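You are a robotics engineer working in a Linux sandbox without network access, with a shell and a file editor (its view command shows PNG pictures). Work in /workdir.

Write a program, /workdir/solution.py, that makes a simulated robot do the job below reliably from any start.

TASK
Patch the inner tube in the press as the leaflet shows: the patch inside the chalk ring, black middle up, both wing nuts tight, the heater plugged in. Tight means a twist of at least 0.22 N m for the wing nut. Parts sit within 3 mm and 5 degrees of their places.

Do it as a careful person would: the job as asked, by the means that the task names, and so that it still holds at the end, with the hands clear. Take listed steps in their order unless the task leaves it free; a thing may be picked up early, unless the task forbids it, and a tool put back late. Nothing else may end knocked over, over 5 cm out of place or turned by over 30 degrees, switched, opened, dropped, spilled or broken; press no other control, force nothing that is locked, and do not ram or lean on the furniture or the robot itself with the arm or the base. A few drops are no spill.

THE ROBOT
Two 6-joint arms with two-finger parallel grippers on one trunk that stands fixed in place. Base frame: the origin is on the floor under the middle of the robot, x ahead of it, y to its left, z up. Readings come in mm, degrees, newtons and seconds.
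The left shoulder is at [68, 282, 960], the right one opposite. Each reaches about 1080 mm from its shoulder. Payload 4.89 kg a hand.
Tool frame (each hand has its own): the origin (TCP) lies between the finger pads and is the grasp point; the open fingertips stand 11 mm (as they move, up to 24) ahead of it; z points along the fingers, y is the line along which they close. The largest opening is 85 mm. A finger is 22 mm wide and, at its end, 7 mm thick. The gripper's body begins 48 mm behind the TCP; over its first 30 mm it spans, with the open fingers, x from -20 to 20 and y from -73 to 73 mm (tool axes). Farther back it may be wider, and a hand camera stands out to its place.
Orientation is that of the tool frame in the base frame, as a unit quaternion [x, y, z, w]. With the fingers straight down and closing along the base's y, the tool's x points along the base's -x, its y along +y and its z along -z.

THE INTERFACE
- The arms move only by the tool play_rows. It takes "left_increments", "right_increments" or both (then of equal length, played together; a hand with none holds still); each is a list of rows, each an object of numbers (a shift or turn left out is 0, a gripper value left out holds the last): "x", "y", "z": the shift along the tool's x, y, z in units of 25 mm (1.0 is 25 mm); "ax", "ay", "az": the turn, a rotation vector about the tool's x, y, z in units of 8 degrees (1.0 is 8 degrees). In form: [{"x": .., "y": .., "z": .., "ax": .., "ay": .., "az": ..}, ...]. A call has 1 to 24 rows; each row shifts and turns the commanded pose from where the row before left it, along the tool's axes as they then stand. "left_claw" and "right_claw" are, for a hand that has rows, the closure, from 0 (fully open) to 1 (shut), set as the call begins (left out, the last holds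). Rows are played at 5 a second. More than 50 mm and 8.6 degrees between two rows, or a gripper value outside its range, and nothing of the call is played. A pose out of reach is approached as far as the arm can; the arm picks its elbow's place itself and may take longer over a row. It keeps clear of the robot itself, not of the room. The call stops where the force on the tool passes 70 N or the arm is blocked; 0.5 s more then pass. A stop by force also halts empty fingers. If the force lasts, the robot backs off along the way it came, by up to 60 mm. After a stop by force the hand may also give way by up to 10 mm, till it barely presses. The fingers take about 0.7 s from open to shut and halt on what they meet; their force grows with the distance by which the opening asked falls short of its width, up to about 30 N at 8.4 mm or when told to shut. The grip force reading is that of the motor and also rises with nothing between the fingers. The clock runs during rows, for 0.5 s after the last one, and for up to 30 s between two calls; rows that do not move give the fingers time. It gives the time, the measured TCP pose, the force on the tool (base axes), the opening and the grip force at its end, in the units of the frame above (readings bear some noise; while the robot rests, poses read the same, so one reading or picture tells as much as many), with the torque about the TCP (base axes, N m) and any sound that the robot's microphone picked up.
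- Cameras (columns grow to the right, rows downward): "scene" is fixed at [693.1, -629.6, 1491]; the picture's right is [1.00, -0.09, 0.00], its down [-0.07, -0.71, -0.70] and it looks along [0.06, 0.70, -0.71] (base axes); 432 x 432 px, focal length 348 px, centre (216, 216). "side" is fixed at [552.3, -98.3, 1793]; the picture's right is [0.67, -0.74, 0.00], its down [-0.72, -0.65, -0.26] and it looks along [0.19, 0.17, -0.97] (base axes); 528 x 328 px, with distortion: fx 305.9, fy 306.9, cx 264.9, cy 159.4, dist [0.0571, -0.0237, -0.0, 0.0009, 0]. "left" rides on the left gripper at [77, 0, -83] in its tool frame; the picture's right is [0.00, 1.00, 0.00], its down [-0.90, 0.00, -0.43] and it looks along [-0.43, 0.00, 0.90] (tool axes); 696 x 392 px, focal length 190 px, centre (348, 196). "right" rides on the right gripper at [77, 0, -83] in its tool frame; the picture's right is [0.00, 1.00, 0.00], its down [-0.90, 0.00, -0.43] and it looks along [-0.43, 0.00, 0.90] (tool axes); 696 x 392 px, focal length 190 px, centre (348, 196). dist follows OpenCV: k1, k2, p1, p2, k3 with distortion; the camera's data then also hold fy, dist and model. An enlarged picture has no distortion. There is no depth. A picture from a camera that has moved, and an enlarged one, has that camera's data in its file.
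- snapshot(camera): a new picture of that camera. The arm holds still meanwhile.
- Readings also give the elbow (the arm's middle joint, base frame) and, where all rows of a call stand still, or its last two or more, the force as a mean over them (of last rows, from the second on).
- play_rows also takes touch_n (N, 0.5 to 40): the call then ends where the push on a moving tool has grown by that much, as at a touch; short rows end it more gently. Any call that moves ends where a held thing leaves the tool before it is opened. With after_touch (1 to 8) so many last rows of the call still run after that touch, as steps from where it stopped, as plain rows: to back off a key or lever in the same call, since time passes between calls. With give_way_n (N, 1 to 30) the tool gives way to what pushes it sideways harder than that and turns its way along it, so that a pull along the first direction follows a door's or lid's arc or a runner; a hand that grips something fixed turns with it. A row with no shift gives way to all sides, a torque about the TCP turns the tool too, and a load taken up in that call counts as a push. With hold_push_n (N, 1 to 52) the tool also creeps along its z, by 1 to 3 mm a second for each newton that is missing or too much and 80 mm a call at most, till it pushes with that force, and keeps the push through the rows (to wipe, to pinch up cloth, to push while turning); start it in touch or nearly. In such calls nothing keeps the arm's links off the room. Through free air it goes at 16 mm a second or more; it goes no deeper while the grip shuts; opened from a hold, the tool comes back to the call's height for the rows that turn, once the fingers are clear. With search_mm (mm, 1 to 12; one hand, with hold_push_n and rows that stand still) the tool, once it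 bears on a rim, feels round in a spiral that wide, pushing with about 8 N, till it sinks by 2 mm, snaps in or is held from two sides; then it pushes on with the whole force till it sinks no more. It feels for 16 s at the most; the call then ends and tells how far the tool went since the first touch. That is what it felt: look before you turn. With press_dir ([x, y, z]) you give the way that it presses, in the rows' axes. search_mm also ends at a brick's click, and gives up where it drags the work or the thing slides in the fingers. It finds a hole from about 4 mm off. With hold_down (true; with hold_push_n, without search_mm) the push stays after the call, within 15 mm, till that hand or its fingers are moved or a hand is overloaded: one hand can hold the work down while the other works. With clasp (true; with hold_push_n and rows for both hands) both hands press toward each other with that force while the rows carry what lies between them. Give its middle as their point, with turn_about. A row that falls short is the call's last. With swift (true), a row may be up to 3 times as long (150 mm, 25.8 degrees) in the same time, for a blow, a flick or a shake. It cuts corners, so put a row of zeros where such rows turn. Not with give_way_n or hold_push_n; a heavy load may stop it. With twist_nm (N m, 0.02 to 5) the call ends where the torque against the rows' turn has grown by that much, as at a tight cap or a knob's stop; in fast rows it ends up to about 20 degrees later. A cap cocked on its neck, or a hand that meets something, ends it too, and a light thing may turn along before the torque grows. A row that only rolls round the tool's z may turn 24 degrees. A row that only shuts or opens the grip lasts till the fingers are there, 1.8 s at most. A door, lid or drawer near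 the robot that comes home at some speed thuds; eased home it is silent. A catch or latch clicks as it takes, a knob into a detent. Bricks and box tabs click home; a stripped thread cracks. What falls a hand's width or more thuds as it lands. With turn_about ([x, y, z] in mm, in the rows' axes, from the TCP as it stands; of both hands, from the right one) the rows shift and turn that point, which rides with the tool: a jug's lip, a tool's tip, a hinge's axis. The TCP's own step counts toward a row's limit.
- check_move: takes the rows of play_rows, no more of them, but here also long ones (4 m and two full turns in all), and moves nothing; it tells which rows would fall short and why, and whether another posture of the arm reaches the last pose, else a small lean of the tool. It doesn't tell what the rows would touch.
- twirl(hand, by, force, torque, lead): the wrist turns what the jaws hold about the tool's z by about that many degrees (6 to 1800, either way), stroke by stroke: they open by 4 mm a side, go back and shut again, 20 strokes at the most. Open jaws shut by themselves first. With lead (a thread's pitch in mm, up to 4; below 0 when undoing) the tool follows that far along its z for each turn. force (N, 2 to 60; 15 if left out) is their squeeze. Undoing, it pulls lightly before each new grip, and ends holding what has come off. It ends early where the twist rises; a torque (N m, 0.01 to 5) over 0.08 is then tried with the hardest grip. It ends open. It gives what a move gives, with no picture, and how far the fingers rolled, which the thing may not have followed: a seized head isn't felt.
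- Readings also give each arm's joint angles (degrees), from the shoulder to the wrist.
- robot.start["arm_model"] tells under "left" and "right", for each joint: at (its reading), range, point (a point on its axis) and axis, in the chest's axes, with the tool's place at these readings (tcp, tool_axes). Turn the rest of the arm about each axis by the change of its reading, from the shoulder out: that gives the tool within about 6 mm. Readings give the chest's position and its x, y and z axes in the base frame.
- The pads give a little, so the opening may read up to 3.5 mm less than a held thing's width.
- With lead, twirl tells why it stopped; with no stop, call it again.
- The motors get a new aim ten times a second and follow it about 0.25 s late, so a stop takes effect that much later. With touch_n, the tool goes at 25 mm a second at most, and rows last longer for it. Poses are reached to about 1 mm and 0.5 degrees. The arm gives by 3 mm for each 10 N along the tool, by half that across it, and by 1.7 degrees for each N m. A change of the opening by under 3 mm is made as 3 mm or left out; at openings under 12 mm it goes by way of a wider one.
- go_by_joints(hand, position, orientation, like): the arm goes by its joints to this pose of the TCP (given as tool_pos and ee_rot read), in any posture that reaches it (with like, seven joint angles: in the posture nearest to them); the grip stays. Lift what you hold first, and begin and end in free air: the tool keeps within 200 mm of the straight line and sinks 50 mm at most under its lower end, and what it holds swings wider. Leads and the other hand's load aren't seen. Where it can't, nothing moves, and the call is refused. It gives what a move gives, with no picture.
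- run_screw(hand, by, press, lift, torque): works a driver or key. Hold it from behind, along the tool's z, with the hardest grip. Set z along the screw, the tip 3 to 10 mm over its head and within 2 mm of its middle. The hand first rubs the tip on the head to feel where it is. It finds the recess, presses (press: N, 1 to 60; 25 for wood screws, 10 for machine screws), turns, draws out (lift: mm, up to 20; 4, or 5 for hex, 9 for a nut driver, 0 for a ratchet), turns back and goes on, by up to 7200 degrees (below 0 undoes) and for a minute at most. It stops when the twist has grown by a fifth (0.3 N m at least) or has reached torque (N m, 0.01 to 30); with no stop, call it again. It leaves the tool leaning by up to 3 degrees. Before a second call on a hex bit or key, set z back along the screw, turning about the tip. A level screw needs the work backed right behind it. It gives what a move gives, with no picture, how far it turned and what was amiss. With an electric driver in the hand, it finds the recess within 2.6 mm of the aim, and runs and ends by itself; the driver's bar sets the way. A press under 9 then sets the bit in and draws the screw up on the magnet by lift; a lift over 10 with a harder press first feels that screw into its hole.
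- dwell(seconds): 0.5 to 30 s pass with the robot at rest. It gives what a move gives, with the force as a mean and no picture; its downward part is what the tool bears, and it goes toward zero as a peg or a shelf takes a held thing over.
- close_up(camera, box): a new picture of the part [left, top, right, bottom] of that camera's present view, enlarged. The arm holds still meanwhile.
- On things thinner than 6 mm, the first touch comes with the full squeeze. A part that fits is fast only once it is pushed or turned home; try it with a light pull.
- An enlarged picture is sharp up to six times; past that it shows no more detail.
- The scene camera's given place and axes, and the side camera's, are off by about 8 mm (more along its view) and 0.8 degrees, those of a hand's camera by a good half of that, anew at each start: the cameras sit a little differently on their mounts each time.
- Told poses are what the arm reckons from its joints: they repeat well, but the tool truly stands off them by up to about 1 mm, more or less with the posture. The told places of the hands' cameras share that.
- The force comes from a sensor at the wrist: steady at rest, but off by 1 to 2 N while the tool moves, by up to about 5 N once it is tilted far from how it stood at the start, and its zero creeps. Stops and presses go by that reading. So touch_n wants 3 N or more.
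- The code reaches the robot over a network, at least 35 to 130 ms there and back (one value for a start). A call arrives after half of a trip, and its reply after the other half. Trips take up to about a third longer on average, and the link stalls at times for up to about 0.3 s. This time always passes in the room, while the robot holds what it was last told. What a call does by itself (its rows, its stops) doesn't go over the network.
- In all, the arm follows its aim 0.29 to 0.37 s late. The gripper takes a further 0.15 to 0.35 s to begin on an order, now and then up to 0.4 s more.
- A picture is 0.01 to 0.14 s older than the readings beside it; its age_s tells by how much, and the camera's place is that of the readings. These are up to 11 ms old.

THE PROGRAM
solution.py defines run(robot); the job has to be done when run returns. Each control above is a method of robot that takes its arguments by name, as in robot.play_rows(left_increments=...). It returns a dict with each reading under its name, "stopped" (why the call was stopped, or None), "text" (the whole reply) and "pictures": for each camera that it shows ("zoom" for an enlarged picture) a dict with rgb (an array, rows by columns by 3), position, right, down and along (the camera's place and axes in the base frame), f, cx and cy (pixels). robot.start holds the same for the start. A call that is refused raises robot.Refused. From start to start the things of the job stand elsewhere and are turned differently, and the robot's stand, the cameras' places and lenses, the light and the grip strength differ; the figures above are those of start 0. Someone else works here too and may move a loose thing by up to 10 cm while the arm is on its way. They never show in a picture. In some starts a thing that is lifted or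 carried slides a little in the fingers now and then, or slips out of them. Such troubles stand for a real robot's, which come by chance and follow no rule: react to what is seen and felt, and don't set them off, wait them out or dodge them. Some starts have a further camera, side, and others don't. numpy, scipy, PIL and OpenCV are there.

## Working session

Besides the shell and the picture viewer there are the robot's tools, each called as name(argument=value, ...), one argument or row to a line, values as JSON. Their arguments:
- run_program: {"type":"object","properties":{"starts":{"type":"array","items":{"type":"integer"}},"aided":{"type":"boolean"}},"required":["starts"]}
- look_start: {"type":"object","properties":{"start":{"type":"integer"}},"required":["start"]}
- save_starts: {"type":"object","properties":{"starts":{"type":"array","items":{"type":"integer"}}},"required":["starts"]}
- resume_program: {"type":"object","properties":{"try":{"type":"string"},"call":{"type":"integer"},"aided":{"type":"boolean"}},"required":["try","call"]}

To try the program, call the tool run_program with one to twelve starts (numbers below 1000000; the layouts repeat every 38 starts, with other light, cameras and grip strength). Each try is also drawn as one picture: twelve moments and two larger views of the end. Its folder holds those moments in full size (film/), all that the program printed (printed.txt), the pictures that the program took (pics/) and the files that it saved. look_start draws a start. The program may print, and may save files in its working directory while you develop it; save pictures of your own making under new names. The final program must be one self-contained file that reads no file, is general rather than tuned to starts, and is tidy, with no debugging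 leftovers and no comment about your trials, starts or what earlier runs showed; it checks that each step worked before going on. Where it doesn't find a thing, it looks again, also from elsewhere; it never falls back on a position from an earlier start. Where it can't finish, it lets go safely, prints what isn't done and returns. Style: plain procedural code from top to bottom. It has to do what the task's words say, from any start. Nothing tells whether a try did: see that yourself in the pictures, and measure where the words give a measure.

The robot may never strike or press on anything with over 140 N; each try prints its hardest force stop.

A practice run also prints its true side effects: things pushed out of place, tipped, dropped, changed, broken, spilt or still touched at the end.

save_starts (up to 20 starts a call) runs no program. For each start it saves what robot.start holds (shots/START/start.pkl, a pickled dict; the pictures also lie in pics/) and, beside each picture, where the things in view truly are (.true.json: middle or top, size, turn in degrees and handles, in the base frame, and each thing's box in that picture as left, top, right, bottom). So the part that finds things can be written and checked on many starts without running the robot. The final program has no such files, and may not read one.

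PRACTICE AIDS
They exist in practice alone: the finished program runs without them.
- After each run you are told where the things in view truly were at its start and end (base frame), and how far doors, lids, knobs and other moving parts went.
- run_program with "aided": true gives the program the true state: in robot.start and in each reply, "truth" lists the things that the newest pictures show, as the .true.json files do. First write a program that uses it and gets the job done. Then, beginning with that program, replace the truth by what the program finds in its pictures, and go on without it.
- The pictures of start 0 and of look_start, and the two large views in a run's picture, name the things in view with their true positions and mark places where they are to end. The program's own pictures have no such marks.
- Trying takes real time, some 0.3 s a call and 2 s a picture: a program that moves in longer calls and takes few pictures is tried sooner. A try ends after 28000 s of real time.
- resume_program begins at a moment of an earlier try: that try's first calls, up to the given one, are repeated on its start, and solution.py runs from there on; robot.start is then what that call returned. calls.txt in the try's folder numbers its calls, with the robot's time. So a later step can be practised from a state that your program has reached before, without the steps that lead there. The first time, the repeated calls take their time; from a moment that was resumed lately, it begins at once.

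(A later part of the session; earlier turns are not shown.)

```bash
cd /workdir && cat p2_press.py && cat p3_parts.py
```

```text
# ---------------------------------------------------------------- the press

RING_RADIUS = 23.3
RING_HEIGHT = 40.0
STUD_SPAN = 54.0
STUD_TOP = 58.7
SURVEY_OFFSETS = ((0.0, 0.0), (-120.0, 90.0), (60.0, -110.0), (-60.0, 0.0))
BOLTS = np.array([[x, y, -25.2] for x in (-61.0, 61.0) for y in (-76.0, 76.0)])


def bright_lines(image):
    grey = cv2.GaussianBlur(image.mean(2), (0, 0), 0.7)
    return cv2.morphologyEx(grey, cv2.MORPH_TOPHAT, cv2.getStructuringElement(cv2.MORPH_ELLIPSE, (7, 7)))


def find_ring(view, near, half):
    """Middle and apparent radius of the chalk ring on the level plane through near, or None."""
    image, points = top_view(view, near, np.add(half, 32), 1.0)
    lines = np.sqrt(bright_lines(image))
    distance = np.hypot(*np.mgrid[-32:33, -32:33])
    best = (0.0, None, None)
    for radius in RING_RADIUS + np.arange(-2, 2.1):
        pattern = np.exp(-(distance - radius) ** 2 / 2.5).astype(np.float32)
        match = cv2.matchTemplate(lines, pattern, cv2.TM_CCOEFF_NORMED)
        i, j = np.unravel_index(match.argmax(), match.shape)
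        if match[i, j] > best[0]:
            best = (match[i, j], points[i + 32, j + 32], radius)
    score, middle, radius = best
    if score < 0.45:
        return None
    grey, spokes, steps = view["rgb"].mean(2), ring_points(1.0, 90), np.arange(-3, 3.01, 0.2)
    for _ in range(3):
        profile = sample(grey, project(view, middle + spokes[:, None] * (radius + steps)[:, None]))
        ground = np.maximum(profile[:, :2].mean(1), profile[:, -2:].mean(1))[:, None]
        weight = np.maximum(profile - (ground + profile.max(1, keepdims=True)) / 2, 0)
        clear = weight.sum(1) > 0.4 * np.median(weight.sum(1))
        offsets = (weight @ steps)[clear] / weight.sum(1)[clear]
        terms = np.c_[spokes[clear, :2], np.ones(clear.sum())]
        change = least_squares(lambda c: terms @ c - offsets, np.zeros(3), loss="cauchy", f_scale=0.15).x
        middle, radius = middle + vec(*change[:2], 0), radius + change[2]
    return middle, radius


def find_bolt(view, near):
    """Middle of a bright bolt head on the press's base, or None."""
    image, points = top_view(view, near, 11, 0.25)
    grey = cv2.GaussianBlur(image.min(2), (0, 0), 1.5)
    ground, peak = np.median(grey), np.percentile(grey[16:-16, 16:-16], 94)
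    count, labels, stats, middles = cv2.connectedComponentsWithStats((grey > (ground + peak) / 2).astype(np.uint8))
    for k in range(1, count):
        left, top, wide, tall, area = stats[k]
        inside = min(left, top) > 0 and max(left + wide, top + tall) < len(grey)
        if inside and peak > ground + 0.13 and 400 < area < 1700 and area > 0.6 * max(wide, tall) ** 2:
            return points[labels == k].mean(0)
    return None


def press_marks(view, near):
    """The ring's middle and the bolt heads in a picture, as (point on the press, pixel) pairs."""
    ring = find_ring(view, near, 35)
    if ring is None:
        return []
    marks = [(np.zeros(3), project(view, ring[0]))]
    middle = view["place"] + (ring[0] - view["place"]) * RING_RADIUS / ring[1]
    for bolt in BOLTS:
        found = find_bolt(view, middle + bolt)
        if found is not None:
            marks.append((bolt, project(view, found)))
    return marks


def calibrate(hand):
    """Look at the press from five wrist poses; solve for the camera's seat and the press's place."""
    near = state["ring"]
    away = (near - shoulder(hand)) * [1, 1, 0]
    ahead, across = unit(away), np.cross(UP, unit(away))
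    facing = bearing(ahead) + SIDE[hand] * 9.0
    seen = []

    def misfit(x):
        errors = [project(remounted(view, x[:6]), x[6:9] + points @ turn(UP * x[9]).T) - pixels
                  for view, points, pixels in seen]
        return np.r_[np.concatenate(errors).ravel(), x[:3] / 50, x[3:6] / 5]

    for height in (160.0, 135.0, 190.0):
        spot = near - ahead * max(np.linalg.norm(away) - 840.0, 0.0) + UP * height
        for aside, roll, lean in ((0, 0, 0), (0, 80, 0), (-50, 0, 25), (50, 0, -25), (0, -80, 0)):
            travel(hand, *drawn_in(hand, spot + aside * across, attitude(facing + roll, lean * across[:2])),
                   opening=85.0, rest=3)
            view = look(hand, near + BOLTS * 1.35)
            marks = press_marks(view, near)
            if marks:
                seen.append((view, np.array([m[0] for m in marks]), np.array([m[1] for m in marks])))
        if len(seen) >= 4 and sum(len(points) for _, points, _ in seen) >= 12:
            solution = least_squares(misfit, np.r_[state["mount"][hand], near, 0.0], loss="cauchy", f_scale=0.5)
            note("calibrate", hand, [len(s[1]) for s in seen], solution.x, np.percentile(np.abs(solution.fun), [50, 80, 100]))
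            if np.percentile(np.abs(solution.fun), 80) < 1.0:
                state["mount"][hand], state["ring"] = solution.x[:6], solution.x[6:9]
                state["press"][hand] = solution.x[6:9], solution.x[9]
                return
    raise Trouble("the press could not be measured")


def other(hand):
    return HANDS[1 - HANDS.index(hand)]


def on_press(hand, x=0.0, y=0.0, z=0.0):
    """A point given from the ring's middle, as this hand has measured the press."""
    ring, yaw = state["press"][hand]
    return ring + turn(UP * yaw) @ vec(x, y, z)


def table_height(hand):
    return on_press(hand)[2] - RING_HEIGHT


def survey(offset=(0.0, 0.0)):
    """One picture of each half of the table; the table's colour becomes the cameras' grey."""
    state.update(survey=[], emptied={})
    for hand in HANDS:
        if state["press"]:
            park(other(hand))
        middle = state["ring"] + vec(offset[0], offset[1] + 210.0 * SIDE[hand], -RING_HEIGHT)
        travel(hand, *drawn_in(hand, middle + vec(-110.0, 0.0, 420.0), attitude(0.0, (13.0, 0.0))), opening=85.0, rest=2)
        view = look(hand, middle + np.array([[x, y, 0.0] for x in (-260, 230) for y in (-330, 330)]))
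        patch = top_view(view, middle, (110, 150), 4.0)[0].reshape(-1, 3)
        grey = np.maximum(np.median(patch, 0), 1e-3)
        state["grey"][hand] = state["grey"][hand] * grey
        state["survey"].append(dict(view, rgb=view["rgb"] / grey))


def find_press():
    for offset in SURVEY_OFFSETS:
        survey(offset)
        for view in state["survey"]:
            image, points = top_view(view, state["ring"] + vec(*offset, -25.0), (280, 440), 4.0)
            green = cv2.GaussianBlur(paint("press", image), (0, 0), 12)
            base = points[np.unravel_index(green.argmax(), green.shape)]
            ring = find_ring(view, base + UP * 25.0, 100)
            note("press", green.max(), base, ring)
            if ring is not None:
                state["ring"] = ring[0]
                for hand in HANDS:
                    park(other(hand))
                    calibrate(hand)
                return
    raise Trouble("the press was not found")


# ---------------------------------------------------------------- the loose parts

def arc(x, radius, low, high, bevel=0.0, start=0.0, stop=360.0):
    """Outline rows (x, y, normal x, normal y, low, high, bevel) of a round wall; a radius below 0 is a hole."""
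    count = max(3, int(abs(radius) * np.radians(stop - start) / 1.5))
    gap = (stop - start) / count / 2
    spokes = ring_points(1.0, count, start + gap, stop + gap)[:, :2]
    return np.c_[[x, 0] + abs(radius) * spokes, np.sign(radius) * spokes, np.tile([low, high, bevel], (count, 1))]


def wall(a, b, low, high, bevel=0.0):
    """Outline rows of a straight wall that faces to the right of the way from a to b."""
    along = np.subtract(b, a)
    count = max(2, int(np.linalg.norm(along) / 1.5))
    points = a + along * ((np.arange(count) + 0.5) / count)[:, None]
    return np.c_[points, np.tile([*unit(vec(along[1], -along[0])), low, high, bevel], (count, 1))]


def both_ends(*pieces):
    half = np.concatenate(pieces)
    return np.r_[half, half * [-1, -1, -1, -1, 1, 1, 1]]


def both_sides(*pieces):
    half = np.concatenate(pieces)
    return np.r_[half, half * [1, -1, 1, -1, 1, 1, 1]]


WING = [(0, 7.5), (9, 11), (10.5, 15.5), (7.5, 19.3), (3.5, 18.3), (-6, 8.5), (-10, 8.5)]
OUTLINES = {
    "patch": np.r_[arc(0, 20, 0, 3), arc(0, -14.5, 3.4, 3.4)],
    "plate": arc(0, 27, 8, 8),
    "held plate": arc(0, 27, 0, 8),
    "block": both_ends(wall((27, 27), (-27, 27), 4, 26, 2), wall((30, 10), (30, 24), 4, 26, 2),
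                       wall((30, -24), (30, -10), 4, 26, 2), arc(54, 11.5, 8, 18, 0, -130, 130),
                       arc(54, -4.7, 8, 18), wall((43, 8), (36, 8), 8, 18), wall((36, -8), (43, -8), 8, 18)),
    "bar": both_ends(wall((66, 19), (-66, 19), 0, 10), wall((68, -18), (68, 18), 0, 10),
                     arc(54, -5.2, 0, 10), arc(0, -13, 0, 10, 0, -90, 90)),
    "nut": both_ends(arc(0, 8.5, 0, 10, 0, 20, 160), arc(0, -4.25, 0, 10, 0, -90, 90),
                     wall((18, 1.5), (12, 1.5), 9, 19), wall((12, -1.5), (18, -1.5), 9, 19),
                     wall((19.5, -1.2), (19.5, 1.2), 12, 20, 3.5)),
    "fallen nut": both_sides(wall((0, 0), (0, 7), 2, 15), wall((-10, 8), (-10, 0), 2, 15),
                             *[wall(a, b, 7, 10) for a, b in zip(WING, WING[1:])]),
    "plug": both_ends(wall((11.5, 9), (-11.5, 9), 0, 18, 2.5), wall((14, -6.5), (14, 6.5), 0, 18, 2.5)),
}
SYMMETRY = {"patch": 1, "plate": 1, "fallen nut": 360}
FACE = {"patch": 3.0, "plate": 8.0, "block": 20.0, "bar": 10.0, "nut": 10.0, "fallen nut": 9.0, "plug": 14.0}


def ramp(values, low, high):
    return np.clip((values - low) / (high - low), 0, 1)


def paint(kind, image):
    """How much each pixel of a white-balanced picture has the colour of this kind of part."""
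    red, green, blue = np.moveaxis(image, -1, 0) / (cv2.dilate(image.max(-1), np.ones((3, 3))) + 0.1)
    light = np.log(np.maximum(image.min(-1), 0.05))
    yellow = ramp(green - blue, 0.04, 0.6) * ramp(red - green, 0.5, 0.35) * ramp(green - red, 0.1, 0.0)
    return {"patch": ramp(red - green, 0.2, 0.6) * ramp(green - blue, 0.0, 0.1),
            "plate": light * 1.5,
            "block": ramp(red - green, 0.05, 0.6) * ramp(green - blue, 0.2, 0.1),
            "bar": ramp(blue - red, 0.06, 0.6),
            "nut": np.maximum(yellow, ramp(light, 0.2, 0.6)),
            "plug": np.maximum(yellow, ramp(light, 0.4, 0.7) * ramp(green - blue, 0.02, 0.1)),
            "press": ramp(green - np.maximum(red, blue), 0.03, 0.12)}[kind.split()[-1]].astype(np.float32)


def candidates(kind, view, middle, half, grain, most=4):
    """Places on the level plane through middle that match the part's outline, best first: (score, place, yaw)."""
    outline = OUTLINES[kind]
    radius = int(np.abs(outline[:, :2]).max() * 1.1 / grain) + 2
    image, points = top_view(view, middle + UP * FACE[kind], half, grain)
    smooth = cv2.GaussianBlur(paint(kind, image), (0, 0), 1.0)
    slopes = np.array(np.gradient(smooth)) * cv2.erode((image.max(2) > 0).astype(np.uint8), np.ones((7, 7)))
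    slopes /= np.hypot(*slopes) + 0.03
    best, best_yaw = np.zeros(smooth.shape, np.float32), np.zeros(smooth.shape)
    for yaw in range(0, SYMMETRY.get(kind, 180), 3 if radius * grain > 50 else 10):
        spin = turn(UP * yaw)[:2, :2]
        cells = tuple(np.round(outline[:, :2] @ spin.T / grain).astype(int).T + radius)
        score = 0
        for slope, normal in zip(slopes, spin @ outline[:, 2:4].T):
            kernel = np.zeros((2 * radius + 1,) * 2, np.float32)
            np.add.at(kernel, cells, -normal / len(outline))
            score = score + cv2.filter2D(slope, -1, kernel, borderType=cv2.BORDER_CONSTANT)
        best_yaw[score > best] = yaw
        best = np.maximum(best, score)
    found = []
    for _ in range(most):
        peak = np.unravel_index(best.argmax(), best.shape)
        found.append((float(best[peak]), points[peak] - UP * FACE[kind], float(best_yaw[peak])))
        best[np.linalg.norm(points - points[peak], axis=-1) < max(12, 0.6 * radius * grain)] = 0
    return found


def silhouette(outline, eye):
    """Where the walls of an outline end as seen from eye, and the outward directions there."""
    normal, (low, high, bevel) = outline[:, 2:4], outline[:, 4:].T
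    out, rise = ((eye[:2] - outline[:, :2]) * normal).sum(1), eye[2] - (low + high) / 2
    outward = np.c_[normal * rise[:, None], -out] / np.hypot(out, rise)[:, None]
    corner = np.c_[outline[:, :2] - normal * bevel[:, None], np.where(out < 0, high - bevel, low + bevel)]
    return corner + outward * (bevel[:, None] - 0.25), outward


def fit(kind, view, place, axes, freedom, spans=(5.0, 2.5, 1.2), hidden=None):
    """Pull a part's outline onto the picture's edges; freedom is how far it may shift and turn along its own axes.

    Returns the share of the outline that lies on an edge, and the pose.
    """
    def posed(x):
        return place + axes @ (x * freedom)[:3], axes @ turn((x * freedom)[3:])

    def pixels(x, points):
        origin, frame = posed(x)
        return project(view, origin + points @ frame.T)

    image, x = cv2.GaussianBlur(paint(kind, view["rgb"]), (0, 0), 0.8), np.zeros(6)
    for span in spans:
        origin, frame = posed(x)
        points, outward = silhouette(OUTLINES[kind], (view["place"] - origin) @ frame)
        in_sight = np.ones(len(points), bool) if hidden is None else ~hidden(origin + points @ frame.T)
        steps = np.arange(-span - 0.6, span + 0.61, 0.15)
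        path = pixels(x, points[:, None] + outward[:, None] * steps[:, None])
        profile = sample(image, path, cv2.BORDER_REPLICATE)
        drop, steps = profile[:, :-8] - profile[:, 8:], steps[4:-4]
        peak = (drop * (1 - 0.5 * (steps / span) ** 2)).argmax(1)
        strength = drop[np.arange(len(peak)), peak]
        weight = np.maximum(drop - 0.6 * strength[:, None], 0) * (np.abs(steps - steps[peak, None]) < 1.0)
        seen = in_sight & (strength > 0.12) & ((path > 0) & (path < image.shape[::-1])).all((1, 2))
        if seen.sum() < 8:
            return 0.0, place, axes
        offset = weight[seen] @ steps / weight[seen].sum(1)
        points, outward = points[seen], outward[seen]
        target = pixels(x, points + outward * offset[:, None])
        across = pixels(x, points + outward) - pixels(x, points)
        across /= (across ** 2).sum(1, keepdims=True)

        def misses(x):
            return ((pixels(x, points) - target) * across).sum(1)

        for _ in range(6):
            miss = misses(x)
            slope = np.stack([(misses(x + 0.01 * e) - miss) / 0.01 for e in np.eye(6)])
            trust = 1 / (1 + (miss / (0.25 * span)) ** 2) ** 2 / (0.4 * span) ** 2
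            x = x - np.linalg.solve(slope * trust @ slope.T + np.eye(6), slope * trust @ miss + x)
    return float((np.abs(misses(x)) < 0.6).sum() / in_sight.sum()), *posed(x)
```

```bash
cd /workdir && cat p4_fetch.py
```

```text
# ---------------------------------------------------------------- finding and taking a part

# width between the fingers, opening asked to hold it, height of the fingertips over its underside
GRIPS = {"patch": (40.0, 37.0, 0.0), "plate": (54.0, 46.0, 1.5), "block": (54.0, 0.0, 6.0),
         "bar": (38.0, 0.0, 2.0), "nut": (17.0, 0.0, 3.0), "fallen nut": (38.0, 0.0, 1.5),
         "plug": (18.0, 0.0, 1.5)}
SEATS = {"patch": 0.0, "plate": 3.0, "block": 11.0, "bar": 37.0}
BAR_TOP = 47.0
SOCKET_TOP = 55.0
REST_HEIGHT = 20.0
TABLE = np.array([[-216.0, -398.0], [240.0, 470.0]])
PLUG_LEAN = 55.0
ON_TABLE = vec(10, 10, 0.01, 0.01, 0.01, 15)


def press_boxes():
    """What stands on the press by now, as boxes (middle x, half x, half y, top) from the ring's middle."""
    boxes = [(0, 36, 90, 3)] + [(end * STUD_SPAN, 5, 5, STUD_TOP) for end in (-1, 1)]
    if "block" in state["done"]:
        boxes += [(0, 30, 27, 37), (0, 68, 19, BAR_TOP), (0, 11, 11, SOCKET_TOP)]
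    return boxes + [(nut["end"] * STUD_SPAN, 20, 20, 76) for nut in state["nuts"]]


def blanked(view, points):
    rgb = view["rgb"].copy()
    cv2.fillConvexPoly(rgb, cv2.convexHull(np.clip(project(view, points), -9999, 9999).astype(np.int32)), (0, 0, 0))
    return dict(view, rgb=rgb)


def without_press(hand, view):
    for middle, half_x, half_y, top in press_boxes():
        view = blanked(view, np.array([on_press(hand, middle + x, y, z) for x in (-half_x, half_x)
                                       for y in (-half_y, half_y) for z in (-20, top)]))
    return view


def sightings(kind, hand, view, middle, half, grain, most):
    """The part in any of the ways it may lie within the table's bounds, as (score, shape, place, yaw)."""
    ways = {"patch": (("patch", REST_HEIGHT), ("patch", 0.0)), "nut": (("nut", 0.0), ("fallen nut", 0.0))}
    table, found = without_press(hand, view), []
    for shape, level in ways.get(kind, ((kind, 0.0),)):
        low, high = (np.clip(middle[:2] + s * half, *(state["ring"][:2] + TABLE)) for s in (-1, 1))
        found += [(score, shape, place, yaw) for score, place, yaw in candidates(
            shape, table, vec(*(low + high) / 2, table_height(hand) + level), np.maximum((high - low) / 2, 20), grain, most)]
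    return found


def likely_places(kind, wanted):
    """Where the survey pictures show something like the part; likely ones in reach of the wanted hand come first."""
    def rank(sighting):
        return -sighting[0] - 0.15 * (spare_reach(wanted, sighting[2] + UP * 70, FINGERS_DOWN) > 12)

    found, places = [], []
    for hand, view in zip(HANDS, state["survey"]):
        found += sightings(kind, hand, view, state["ring"], 500, 2.5 if kind in ("block", "bar") else 1.5, 4)
    for score, shape, place, _ in sorted(found, key=rank):
        if all(np.linalg.norm((place - old)[:2]) > 25 for old in places + state["emptied"].get(kind, [])):
            places.append(place)
            note("likely", shape, score, place)
    return places[:3]


def finger_reach(opening):
    """How far the fingertips stand ahead of the TCP."""
    return float(np.interp(opening, (0, 18, 40, 55, 85), (23.8, 24.1, 22.3, 20.0, 10.8)))


def grasp_pose(kind, place, yaw, pitch):
    """The tool's pose to take a part that lies at place, tipped by pitch about the line along which it closes."""
    span, _, height = GRIPS[kind]
    axes = attitude(yaw, pitch * heading(yaw)[:2])
    along = -7.0 if kind == "fallen nut" else pitch / 9.0
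    tips = place + UP * (height + 11.0 * abs(np.sin(np.radians(pitch)))) + heading(yaw) * along
    return tips - axes[:, 2] * finger_reach(span), axes


def pitch_needed(hand, kind):
    """How far this hand has to be tipped in order to bring the part onto the press."""
    if kind not in SEATS:
        return -PLUG_LEAN if kind == "plug" else 0.0
    over_studs = on_press(hand, z=STUD_TOP + 8)
    return next((p for p in range(30) if spare_reach(hand, *grasp_pose(kind, over_studs, 0.0, p)) > 3), 30)


def hand_for(kind, place, wanted):
    """The hand that reaches the part and then the press with the least tipping; wanted wins a tie."""
    def cost(hand):
        short = 12.0 - spare_reach(hand, vec(*place[:2], place[2] + 70), FINGERS_DOWN)
        return 5 * max(short, 0.0) + max(pitch_needed(hand, kind), 0.0) + 0.5 * (hand != wanted)

    return wanted if kind == "plug" else min(HANDS, key=cost)


def pin_yaw(view, place, yaw):
    """Of the plug's two ends, the one without the yellow cord."""
    yellow = paint("plug", view["rgb"]) * ramp(view["rgb"][..., 1] - view["rgb"][..., 2], 0.1, 0.3)
    amounts = [sample(yellow, project(view, place + UP * 6 + np.array(
        [ring_points(r, 12, end - 25, end + 25) for r in range(28, 48, 2)]))).mean() for end in (yaw, yaw + 180)]
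    return yaw + 180 * (amounts[0] > amounts[1])


def inspect(hand, kind, near):
    """Look closely around a place: (how sure, the shape that the part shows, its place, its yaw, the picture)."""
    park(other(hand))
    travel(hand, *drawn_in(hand, vec(*near[:2], table_height(hand) + 170), attitude(0.0)), opening=85.0, rest=2)
    view, found = look(hand, near + ring_points(135.0, 8)), []
    for score, shape, place, yaw in sightings(kind, hand, view, near, 160, 1.5 if kind in SEATS else 1.0, 2):
        for across in (0, 90) if kind == "plug" else (0,):
            quality, fitted, axes = fit(shape, view, place, turn(UP * (yaw + across)), ON_TABLE)
            found.append(((score + quality) / 2, shape, fitted, bearing(axes[:, 0])))
    note("inspect", hand, sorted(found, key=lambda f: -f[0])[:2])
    sure, shape, place, yaw = max(found, key=lambda f: f[0] - np.linalg.norm((f[2] - near)[:2]) / 1000)
    return sure, shape, place, pin_yaw(view, place, yaw) if kind == "plug" else yaw, view


def find(kind, wanted, near):
    """Where the part lies: (hand, shape, place, yaw, picture). Looks near first, then all over the table."""
    for offset, least in zip((None,) + SURVEY_OFFSETS, (0.55, 0.5, 0.45, 0.4, 0.33)):
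        if offset is not None:
            survey(offset)
        for guess in near + likely_places(kind, wanted):
            for _ in range(2):
                hand = hand_for(kind, guess, wanted)
                sure, shape, place, yaw, view = inspect(hand, kind, guess)
                state["emptied"].setdefault(kind, []).append(place if sure > least else guess)
                if sure < least:
                    break
                if hand == hand_for(kind, place, wanted) and np.linalg.norm((place - guess)[:2]) < 120:
                    return hand, shape, place, yaw, view
                guess = place
        near = []
    raise Trouble(f"the {kind} was not found")


def hand_points(opening):
    """Points on the fingers, the gripper's body and the camera, in the tool frame."""
    fingers = [(x, side * y, z) for x in (-11, 0, 11) for side in (-1, 1) for y, z in
               ((opening / 2, 22), (opening / 2 + 8, 22), (opening / 2 + 12, 0), (opening / 2 + 20, -20), (60, -35))]
    body = [(x, y, z) for x in (-20, 0, 20) for y in np.linspace(-73, 73, 13) for z in (-48, -70)]
    camera = [(x, y, -70) for x in range(30, 106, 12) for y in range(-30, 31, 12)]
    return np.array(fingers + body + camera, float)


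def press_clearance(hand, place, axes, opening):
    points = (place + hand_points(opening) @ axes.T - on_press(hand)) @ turn(UP * state["press"][hand][1])
    return min(np.linalg.norm(np.maximum(np.abs(points - (middle, 0, -100)) - (half_x, half_y, top + 100), 0), axis=1).min()
               for middle, half_x, half_y, top in press_boxes())


def clutter(view):
    """How much each pixel differs from the bare table: coloured or bright things stand in the fingers' way."""
    high, low = view["rgb"].max(2), view["rgb"].min(2)
    return np.maximum(ramp((high - low) / (high + 0.15), 0.12, 0.22), ramp(low, 1.5, 1.8)).astype(np.float32)


def best_grasp(hand, kind, place, yaw, view):
    """The tool's turn from the part's own yaw, and the opening, that leave the hand the most room."""
    outline, frame = OUTLINES[kind], turn(UP * yaw)
    busy = clutter(blanked(view, place + silhouette(outline, (view["place"] - place) @ frame)[0] @ frame.T))
    turns = {"patch": range(0, 360, 15), "plate": range(0, 360, 15), "plug": (180,), "fallen nut": (170, 180, 190),
             "nut": [end + t for end in (0, 180) for t in (0, -13, 13, -26, 26)]}.get(kind, (0, 180))
    span, pitch, options = GRIPS[kind][0], pitch_needed(hand, kind), []
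    for extra in turns:
        at, axes = grasp_pose(kind, place, yaw + extra, pitch)
        for room in (14.0, 7.0):
            prints = np.array([[place + heading(yaw + extra) * x + heading(yaw + extra + 90) * side * y + UP * 4
                                for x in np.linspace(-13, 13, 9) for side in (-1, 1)]
                               for y in np.linspace(span / 2 + 2, (span + room) / 2 + 10, 6)])
            blocked = sample(busy, project(view, prints)).mean() * (kind != "patch")
            roll = abs(wrist_roll(hand, at, axes))
            cost = (30 * blocked + max(10 - press_clearance(hand, at, axes, span + room), 0) + 1 / room * 5
                    + max(3 - spare_reach(hand, at + UP * 50, axes), 0) + roll / 300 + 50 * (roll > 170)
                    + abs(wrap(extra, 180)) / 40 * ("nut" in kind)
                    + sum(4 for old, old_yaw in state["missed"]
                          if np.linalg.norm(old - place) < 8 and abs(wrap(old_yaw - yaw - extra, 180)) < 10))
            options.append((cost, extra, span + room))
    note("grasp", kind, sorted(options)[:3])
    return min(options)[1:]


def holds(hand, kind):
    span, asked, _ = GRIPS[kind]
    return max(span - 4.5, asked + 0.3) < width(hand) < span + 2.5


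def take(hand, kind, place, yaw, extra, opening):
    """Look once more from close by, grip the part and lift it a little; returns its pose in the tool frame, or None."""
    pitch = pitch_needed(hand, kind)
    at, axes = grasp_pose(kind, place, yaw + extra, pitch)
    hover = max(table_height(hand) + 50.0 - place[2], 25.0)
    travel(hand, *drawn_in(hand, at + UP * hover, axes), opening=opening, rest=2)
    view = look(hand, place + ring_points(np.abs(OUTLINES[kind][:, :2]).max() + 18, 8))
    quality, fitted, frame = fit(kind, view, place, turn(UP * yaw), ON_TABLE)
    note("hover", kind, quality, fitted, fitted - place, wrap(bearing(frame[:, 0]) - yaw))
    if quality < 0.22 or np.linalg.norm(fitted - place) > 6:
        return None
    if kind not in ("patch", "plate"):
        yaw = bearing(frame[:, 0])
    at, axes = grasp_pose(kind, fitted, yaw + extra, pitch)
    settle(hand, *drawn_in(hand, at + UP * hover, axes))
    state["missed"].append((fitted, yaw + extra))
    if move(hand, at, axes, step=4.0, touch_n=4.0) and tool(hand)[0][2] > at[2] + 3:
        shift(hand, UP * 30)
        return None
    grip(hand, GRIPS[kind][1])
    note("gripped", kind, width(hand), reading(hand, "gripper_force"), tool(hand)[0] - at, reading(hand, "wrist_force"))
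    at, axes = tool(hand)
    if not holds(hand, kind):
        grip(hand, opening)
        shift(hand, UP * 30)
        return None
    state["missed"].pop()
    alike = extra - wrap(extra, SYMMETRY.get(kind, 180)) if kind in SEATS or kind == "nut" else 0
    state["taken from"] = fitted, turn(UP * (yaw + alike))
    return axes.T @ (fitted - at) * [1, 0, 1], axes.T @ state["taken from"][1]


def tool_for(held, place, frame):
    """The tool's pose that puts the held part at place with the axes frame."""
    axes = frame @ held[1].T
    return place - axes @ held[0], axes


def carry(hand, place, axes):
    """Bring the held part low over the table to the press, then up and over; False if it is lost on the way."""
    here, now = tool(hand)
    away = (here - state["ring"]) * [1, 1, 0]
    stops = [drawn_in(hand, here + UP * 55, now)]
    if np.linalg.norm(away) > 190:
        stops.append(drawn_in(hand, here + UP * 55 - away + unit(away) * 170, now))
    return not (follow(hand, stops, step=25.0) or travel(hand, place, axes, step=25.0))


def held_pose(hand, kind, held):
    """The part's pose in the tool frame as the hand's camera shows it; it may have slid or tipped."""
    at, axes = tool(hand)
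    place, frame = at + axes @ held[0], axes @ held[1]
    shape = "held plate" if kind == "plate" else kind
    view = look(hand, place + np.c_[OUTLINES[shape][:, :2] * 1.4, OUTLINES[shape][:, 5]] @ frame.T)
    pads, best = at + axes[:, 2] * (finger_reach(width(hand)) - 3), (0.3, place, frame)
    for pitch in (0, -12, 12, -25, 25):
        tipped = turn(axes[:, 1] * pitch)
        found = fit(shape, view, pads + tipped @ (place - pads), tipped @ frame,
                    vec(6, 1, 1.5, 1, 10, 10 if kind == "nut" else 1.5))
        best = found if found[0] > best[0] + 0.05 else best
    note("held", kind, best[0], width(hand), frame.T @ (best[1] - place), Rot.from_matrix(frame.T @ best[2]).as_rotvec(degrees=True))
    return axes.T @ (best[1] - at), axes.T @ best[2]


def free_spot(hand, wanted):
    """A bare place on the table before the press that both these hands reach, with room on this hand's side."""
    def cost(spot):
        room = spot + np.array([[(x, SIDE[hand] * y, 0) for x in range(-55, 56, 5)] for y in range(-50, 150, 5)])
        return (sum(sample(clutter(view), project(view, room)).mean() for view in state["survey"])
                + sum(max(30 - spare_reach(h, spot + UP * 70, FINGERS_DOWN), 0) for h in (hand, wanted))
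                + np.linalg.norm(spot - state["ring"]) / 20000)

    return min((on_press(hand, -155, y, -RING_HEIGHT) for y in range(-300, 301, 20)), key=cost)


def set_down(hand, place, axes):
    """Bring the tool over a pose on the table, lower it till it touches, and let go."""
    if not travel(hand, *drawn_in(hand, place + UP * 45, axes), step=25.0):
        move(hand, place - UP * 8, axes, step=4.0, touch_n=4.0)
    grip(hand, width(hand) + 16)
    shift(hand, UP * 45)


def stand_up(hand, held):
    """Swing a nut that was taken lying on its side most of the way upright, and let it settle on a free spot."""
    spot, toward = free_spot(hand, hand), -90.0 * SIDE[hand]
    axes = attitude(toward + 180, 62.0 * heading(toward)[:2])
    set_down(hand, spot + UP * 13 - axes @ held[0], axes)
    return spot


def fetch(kind, wanted, place_of, frame_of, near):
    """Find the part, take it and bring it to the pose that place_of and frame_of give for the hand."""
    for _ in range(10):
        hand, shape, place, yaw, view = find(kind, wanted, near)
        held = take(hand, shape, place, yaw, *best_grasp(hand, shape, place, yaw, view))
        if held is None:
            near = [place]
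        elif shape == "fallen nut":
            near = [stand_up(hand, held)]
        elif hand != wanted and kind == "nut" or pitch_needed(hand, kind) > 15:
            near = [free_spot(hand, other(hand))]
            set_down(hand, *tool_for(held, near[0], state["taken from"][1]))
        elif carry(hand, *tool_for(held, place_of(hand), frame_of(hand))) and holds(hand, kind):
            return hand, held
        else:
            near = [vec(*tool(hand)[0][:2], place[2])]
    raise Trouble(f"the {kind} could not be picked up")
```

```bash
cd /workdir && cat p5_job.py
```

```text
# ---------------------------------------------------------------- the stack

NUDGES = [np.zeros(3)] + list(ring_points(1.3, 4)) + list(ring_points(2.4, 6, 30, 390))


def press_frame(hand, yaw=0.0):
    return turn(UP * (state["press"][hand][1] + yaw))


def lower(hand, kind, held, seat, frame, clear):
    """Lower the held part from clear above its seat, feeling round if it catches; else put it back on the table."""
    for nudge in NUDGES:
        held = held_pose(hand, kind, held)
        place, axes = tool_for(held, seat + nudge, frame)
        level = axes
        if spare_reach(hand, place + UP * clear, axes) < 1:
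            place, axes = tool_for(held, seat + nudge, leaning_out(hand, place + UP * clear, yaw_and_lean(axes)[0]) @ held[1])
        if not holds(hand, kind) or axes[:, 2] @ level[:, 2] < np.cos(np.radians(5)) or axes[2, 2] > -0.85:
            break
        settle(hand, place + UP * clear, axes)
        note_truth(kind, seat + nudge + UP * clear)
        move(hand, place - UP * 4, axes, step=2.5, touch_n=4.0)
        gap = tool(hand)[0][2] - place[2]
        corner = place[2] + axes[2, 2] * finger_reach(width(hand)) - 11 * abs(axes[2, 0])
        note("lowered", kind, tool(hand)[0] - place, seat[2] - corner, reading(hand, "wrist_force"))
        if holds(hand, kind) and gap < (1.6 if kind == "nut" else 2.5) + max(seat[2] - corner, 0):
            return True
        shift(hand, UP * (clear - gap), rest=1)
    if holds(hand, kind):
        set_down(hand, *tool_for(held, *state["taken from"]))
    return False


def stack(kind):
    """Put the patch, the plate, the block or the bar on its seat in the press, and set it right if it lies off."""
    on_studs = kind in ("block", "bar")
    clear = STUD_TOP + 5 - SEATS[kind] - 8 * (kind == "block") if on_studs else 16.0
    opening, near = GRIPS[kind][0] + 14, []
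    for _ in range(5):
        hand, held = fetch(kind, "right", lambda h: on_press(h, z=SEATS[kind] + clear), press_frame, near)
        seat, origin = on_press(hand, z=SEATS[kind]), state["taken from"]
        for attempt in range(5):
            if held is None or not lower(hand, kind, held, seat, press_frame(hand), clear):
                break
            grip(hand, opening)
            shift(hand, UP * 35, rest=2)
            view = look(hand, seat + ring_points(np.abs(OUTLINES[kind][:, :2]).max() + 20, 8))
            quality, place, _ = fit(kind, view, seat, press_frame(hand), ON_TABLE)
            note("placed", kind, quality, place - seat)
            note_truth(kind, seat)
            if quality > 0.45 and np.linalg.norm(place - seat) < (2.5 if on_studs else 1.3 + 0.25 * attempt):
                return
            held = take(hand, kind, place, state["press"][hand][1], 0, opening)
            state["taken from"] = origin
            shift(hand, UP * clear, rest=1)
        near = [vec(*tool(hand)[0][:2], table_height(hand))]
    raise Trouble(f"the {kind} does not sit in its place")


# ---------------------------------------------------------------- the wing nuts

THREAD_PITCH = 1.25
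NUT_START = STUD_TOP - 3.6
TIGHT = 0.33
AROUND_WINGS = 50.0


def roll(hand, degrees, opening, sink=0.0, rest=0, **options):
    """Set the fingers, then roll the wrist clockwise as seen from above."""
    count = int(max(1, np.ceil(abs(degrees) / 23)))
    rows = [row()] + [row((0, 0, sink / count), (0, 0, degrees / count))] * count + [row()] * rest
    return play(hand, rows, opening, **options)["stopped"]


def nut_pose(nut, yaw):
    hand = nut["hand"]
    hub = on_press(hand, nut["end"] * STUD_SPAN, 0.0, nut["height"] + 6.5)
    ahead = finger_reach(GRIPS["nut"][0]) + GRIPS["nut"][2] - 6.5
    axes = leaning_out(hand, hub + UP * ahead, yaw)
    return hub - axes[:, 2] * ahead, axes


def stroke_start(nut):
    """The tool's pose with the pads beside the wings and half a turn of the wrist in hand."""
    plane = arm_plane(nut["hand"], *nut_pose(nut, 0.0))[0]
    return nut_pose(nut, plane + np.clip(90 + wrap(nut["wings"] - plane - 90, 180), 10, 170))


def wind_back(nut):
    hand = nut["hand"]
    place, axes = stroke_start(nut)
    if np.linalg.norm(tool(hand)[0] - place) > 10:
        park(other(hand))
        travel(hand, *drawn_in(hand, place + UP * 25, axes), opening=AROUND_WINGS)
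        move(hand, place, axes, step=4.0, touch_n=5.0)
    else:
        roll(hand, wrist_roll(hand, *tool(hand)) - wrist_roll(hand, place, axes), AROUND_WINGS)
    if np.linalg.norm(tool(hand)[0] - place) > 0.7:
        settle(hand, place, axes)


def stroke(nut):
    """Half a turn of the nut by its hub; True if the twist rose on the way."""
    hand = nut["hand"]
    wind_back(nut)
    before = wrist_roll(hand, *tool(hand))
    stopped = roll(hand, 180.0, 0.0, THREAD_PITCH / 2, twist_nm=0.15)
    turned = before - wrist_roll(hand, *tool(hand))
    nut["wings"] = yaw_and_lean(tool(hand)[1])[0]
    nut["turned"] += turned
    nut["height"] = max(nut["height"] - THREAD_PITCH * turned / 360, BAR_TOP)
    note("stroke", nut["end"], nut["turned"], width(hand), reading(hand, "wrist_force"), reading(hand, "wrist_torque"))
    if not holds(hand, "nut"):
        raise Trouble("a wing nut came off its stud")
    return bool(stopped)


def leave(nut):
    hand = nut["hand"]
    grip(hand, AROUND_WINGS)
    move(hand, *drawn_in(hand, tool(hand)[0] + UP * 30, tool(hand)[1]))


def start_nut(end):
    """Put a wing nut on the near (-1) or far (1) stud and turn it till its thread holds against a light pull."""
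    stud = on_press("right", end * STUD_SPAN, 0.0, NUT_START)
    wanted = max(HANDS, key=lambda h: min(spare_reach(h, stud + UP * 27, FINGERS_DOWN), -3))

    def over_stud(hand):
        return on_press(hand, end * STUD_SPAN, 0.0, NUT_START + 8)

    near = []
    for _ in range(5):
        hand, held = fetch("nut", wanted, over_stud, press_frame, near)
        if lower(hand, "nut", held, over_stud(hand) - UP * 8, press_frame(hand), 8.0):
            break
        near = [vec(*tool(hand)[0][:2], table_height(hand))]
    else:
        raise Trouble("a wing nut does not go onto its stud")
    nut = dict(hand=hand, end=end, height=NUT_START, wings=state["press"][hand][1], turned=0.0)
    state["nuts"].append(nut)
    for _ in range(4):
        for _ in range(3):
            stroke(nut)
        if shift(hand, UP * 3, step=1.0, touch_n=4.0):
            return nut
        shift(hand, UP * -5, step=1.0, touch_n=4.0)
        nut.update(height=NUT_START, turned=0.0)
    raise Trouble("a wing nut does not take its thread")


def run_down(nut, gap=None):
    """Turn the nut down till it is gap above the bar or, without gap, till it bears on the bar."""
    for _ in range(20):
        if gap is not None and nut["height"] < BAR_TOP + gap + THREAD_PITCH / 2:
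            return
        if stroke(nut) and nut["height"] < BAR_TOP + 2.0:
            return
    raise Trouble("a wing nut does not come down on the bar")


def tighten(nut):
    """Turn the nut in small steps till the wrist measures the twist wanted."""
    hand = nut["hand"]
    for _ in range(6):
        wind_back(nut)
        play(hand, [row()] * 4, 0.0)
        slack, twist, turned = reading(hand, "wrist_torque")[2], 0.0, 0.0
        while twist < TIGHT and turned < 165:
            step = 2.0 if twist > 0.2 or turned < 6 else 4.0
            play(hand, [row(rotvec=(0, 0, step))] + [row()] * 2)
            twist, turned = reading(hand, "wrist_torque")[2] - slack, turned + step
            note_trace(round(twist * 100))
        note("tighten", nut["end"], turned, slack, width(hand), reading(hand, "wrist_force"), state.pop("trace"))
        nut["wings"] = yaw_and_lean(tool(hand)[1])[0] + 17.0
        if twist >= TIGHT and holds(hand, "nut"):
            return
    raise Trouble("a wing nut does not get tight")


def fasten():
    """Both nuts come down before either is tightened, so that the stack stays level."""
    first = start_nut(1)
    run_down(first, gap=0.6)
    leave(first)
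    second = start_nut(-1)
    for nut in (second, first):
        run_down(nut)
        leave(nut)
        note_truth("nut", on_press("right", nut["end"] * STUD_SPAN, 0, BAR_TOP))
    for nut in (second, first, second):
        tighten(nut)
        leave(nut)


# ---------------------------------------------------------------- the plug

PIN_TIP = vec(26.0, 0.0, 9.0)
PIN_DEPTH = 12.0
PIN_DOWN = np.array([[0.0, 0.0, -1.0], [0.0, -1.0, 0.0], [-1.0, 0.0, 0.0]]).T


def pin_tip(hand, held):
    place, axes = tool(hand)
    return place + axes @ (held[0] + held[1] @ PIN_TIP)


def watch_from_side(hand, point):
    """Put the hand's camera level with a point over the press, looking across the studs' line."""
    axes = attitude(0.0, (0.0, -35.0 * SIDE[hand]))
    eye = point + vec(-10.0, 190.0 * SIDE[hand], 20.0)
    travel(hand, *drawn_in(hand, eye - axes @ state["camera"][hand]["place"], axes), opening=0.0, rest=2)


def plug_from_side(hand, place, frame):
    """The plug's pose as the other hand's camera shows it beside the finger; it may have tipped a long way."""
    def behind_finger(points):
        local = (points + offset - at) @ axes
        return (np.abs(local[:, 0]) < 13.0) & (local[:, 2] < 26.5) & (width(hand) < 25)

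    (at, axes), offset = tool(hand), on_press(hand) - on_press(other(hand))
    middle = place + frame[:, 2] * 9 - offset
    view = look(other(hand), middle + np.array([[x, 0, z] for x in (-25, 25) for z in (-35, 25)]))
    quarter = turn((90.0 * SIDE[hand] * np.sign(frame[1, 1]), 0.0, 0.0))
    found = []
    for pitch in (0, -15, 15, -30, 30):
        side = frame @ turn((0, pitch, 0)) @ quarter
        found.append(fit("plug", view, middle - side[:, 2] * 9, side, vec(6, 6, 0.3, 0.3, 0.3, 12), hidden=behind_finger))
    quality, origin, side = max(found, key=lambda f: f[0])
    fitted = side @ quarter.T
    note("side", [f[0] for f in found], origin + side[:, 2] * 9 - middle, Rot.from_matrix(frame.T @ fitted).as_rotvec(degrees=True))
    return quality, origin + side[:, 2] * 9 + offset - fitted[:, 2] * 9, fitted


def aim_pin(hand, held, point):
    """Hold the pin upright 4 mm over a point; returns the plug's pose in the tool frame."""
    for _ in range(3):
        at, axes = tool(hand)
        quality, place, frame = plug_from_side(hand, at + axes @ held[0], axes @ held[1])
        if quality > 0.5:
            slid = axes.T @ (place - at) - held[0]
            held = held[0] + slid * [1, 0, 1], axes.T @ frame
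        at, axes = tool_for(held, point + UP * 4 - PIN_DOWN @ PIN_TIP, PIN_DOWN)
        swing = Rot.from_matrix(axes.T @ tool(hand)[1]).magnitude()
        settle(hand, at + UP * 6 * (swing > 0.06), axes)
        if swing < 0.06:
            break
    note_truth("plug", point + UP * 4)
    return held


def push_home(hand, held, rim, free):
    """Push the pin down, yielding sideways; True if it sinks all the way in."""
    for _ in range(40):
        force, depth = reading(hand, "wrist_force") - free, rim - pin_tip(hand, held)[2]
        note("push", depth, force, reading(hand, "wrist_torque"))
        if force[2] > (9 if depth < 2.0 else 30 if depth > PIN_DEPTH - 1.5 else 52):
            break
        shift(hand, vec(*np.clip(force[:2] / 8, -0.7, 0.7), -1.2), rest=2)
    shift(hand, UP * force[2] / 3.0, step=3.0, rest=2)
    note("relaxed", rim - pin_tip(hand, held)[2], reading(hand, "wrist_force") - free)
    return depth > 2.0


def insert(hand, held):
    """Find the socket's top and then its hole by touch, and push the plug in; True if it went in."""
    socket, rim = on_press(hand, z=SOCKET_TOP), None
    for aside in [(0, 7.5), (0, 0), (-2.5, 0), (2.5, 0), (0, -2), (0, 2), (-5, 0), (5, 0)]:
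        held = aim_pin(hand, held, socket + vec(*aside, 0))
        if not holds(hand, "plug"):
            return False
        play(hand, [row()] * 3)
        free = reading(hand, "wrist_force")
        shift(hand, UP * -9, step=1.0, rest=2, touch_n=3.0)
        note("touched", aside, pin_tip(hand, held) - socket)
        if rim is None:
            rim = float(np.clip(pin_tip(hand, held)[2], socket[2] - 2, socket[2] + 2))
        elif push_home(hand, held, rim, free):
            return True
        shift(hand, UP * 6, rest=1)
    return False


def plug_in():
    def over_socket(hand):
        return on_press(hand, z=SOCKET_TOP + 12) - PIN_DOWN @ PIN_TIP

    for _ in range(4):
        hand, held = fetch("plug", "right", over_socket, lambda h: PIN_DOWN, [])
        watch_from_side(other(hand), on_press(hand, z=SOCKET_TOP + 25))
        if insert(hand, held):
            grip(hand, 45.0)
            shift(hand, tool(hand)[1][:, 2] * -70)
            home = on_press(hand, z=SOCKET_TOP - PIN_DEPTH) - PIN_DOWN @ PIN_TIP
            quality, place, _ = plug_from_side(hand, home, PIN_DOWN)
            note_truth("plug", on_press(hand, z=SOCKET_TOP - PIN_DEPTH))
            if quality > 0.4 and np.linalg.norm(place - home) < 3:
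                return
        elif holds(hand, "plug"):
            set_down(hand, *tool_for(held, *state["taken from"]))
        survey()
    raise Trouble("the plug does not go home")


# ---------------------------------------------------------------- the job

def let_go():
    """Set down whatever a hand still holds, and take both hands away."""
    for hand in HANDS:
        if reading(hand, "gripper_force") > 2 and width(hand) > 3:
            shift(hand, UP * (table_height(hand) - tool(hand)[0][2]), step=8.0, touch_n=4.0)
            grip(hand, width(hand) + 16)
        park(hand)


def run(robot):
    begin(robot)
    steps = ("patch", "plate", "block", "bar", "wing nuts", "plug")
    try:
        find_press()
        for step in steps:
            note("STEP", step)
            if step in SEATS:
                stack(step)
            elif step == "plug":
                plug_in()
            else:
                fasten()
            state["done"].append(step)
    except (Trouble, robot.Refused) as trouble:
        print(f"Stopped because {trouble}. Not done:", ", ".join(steps[len(state["done"]):]))
    let_go()
```

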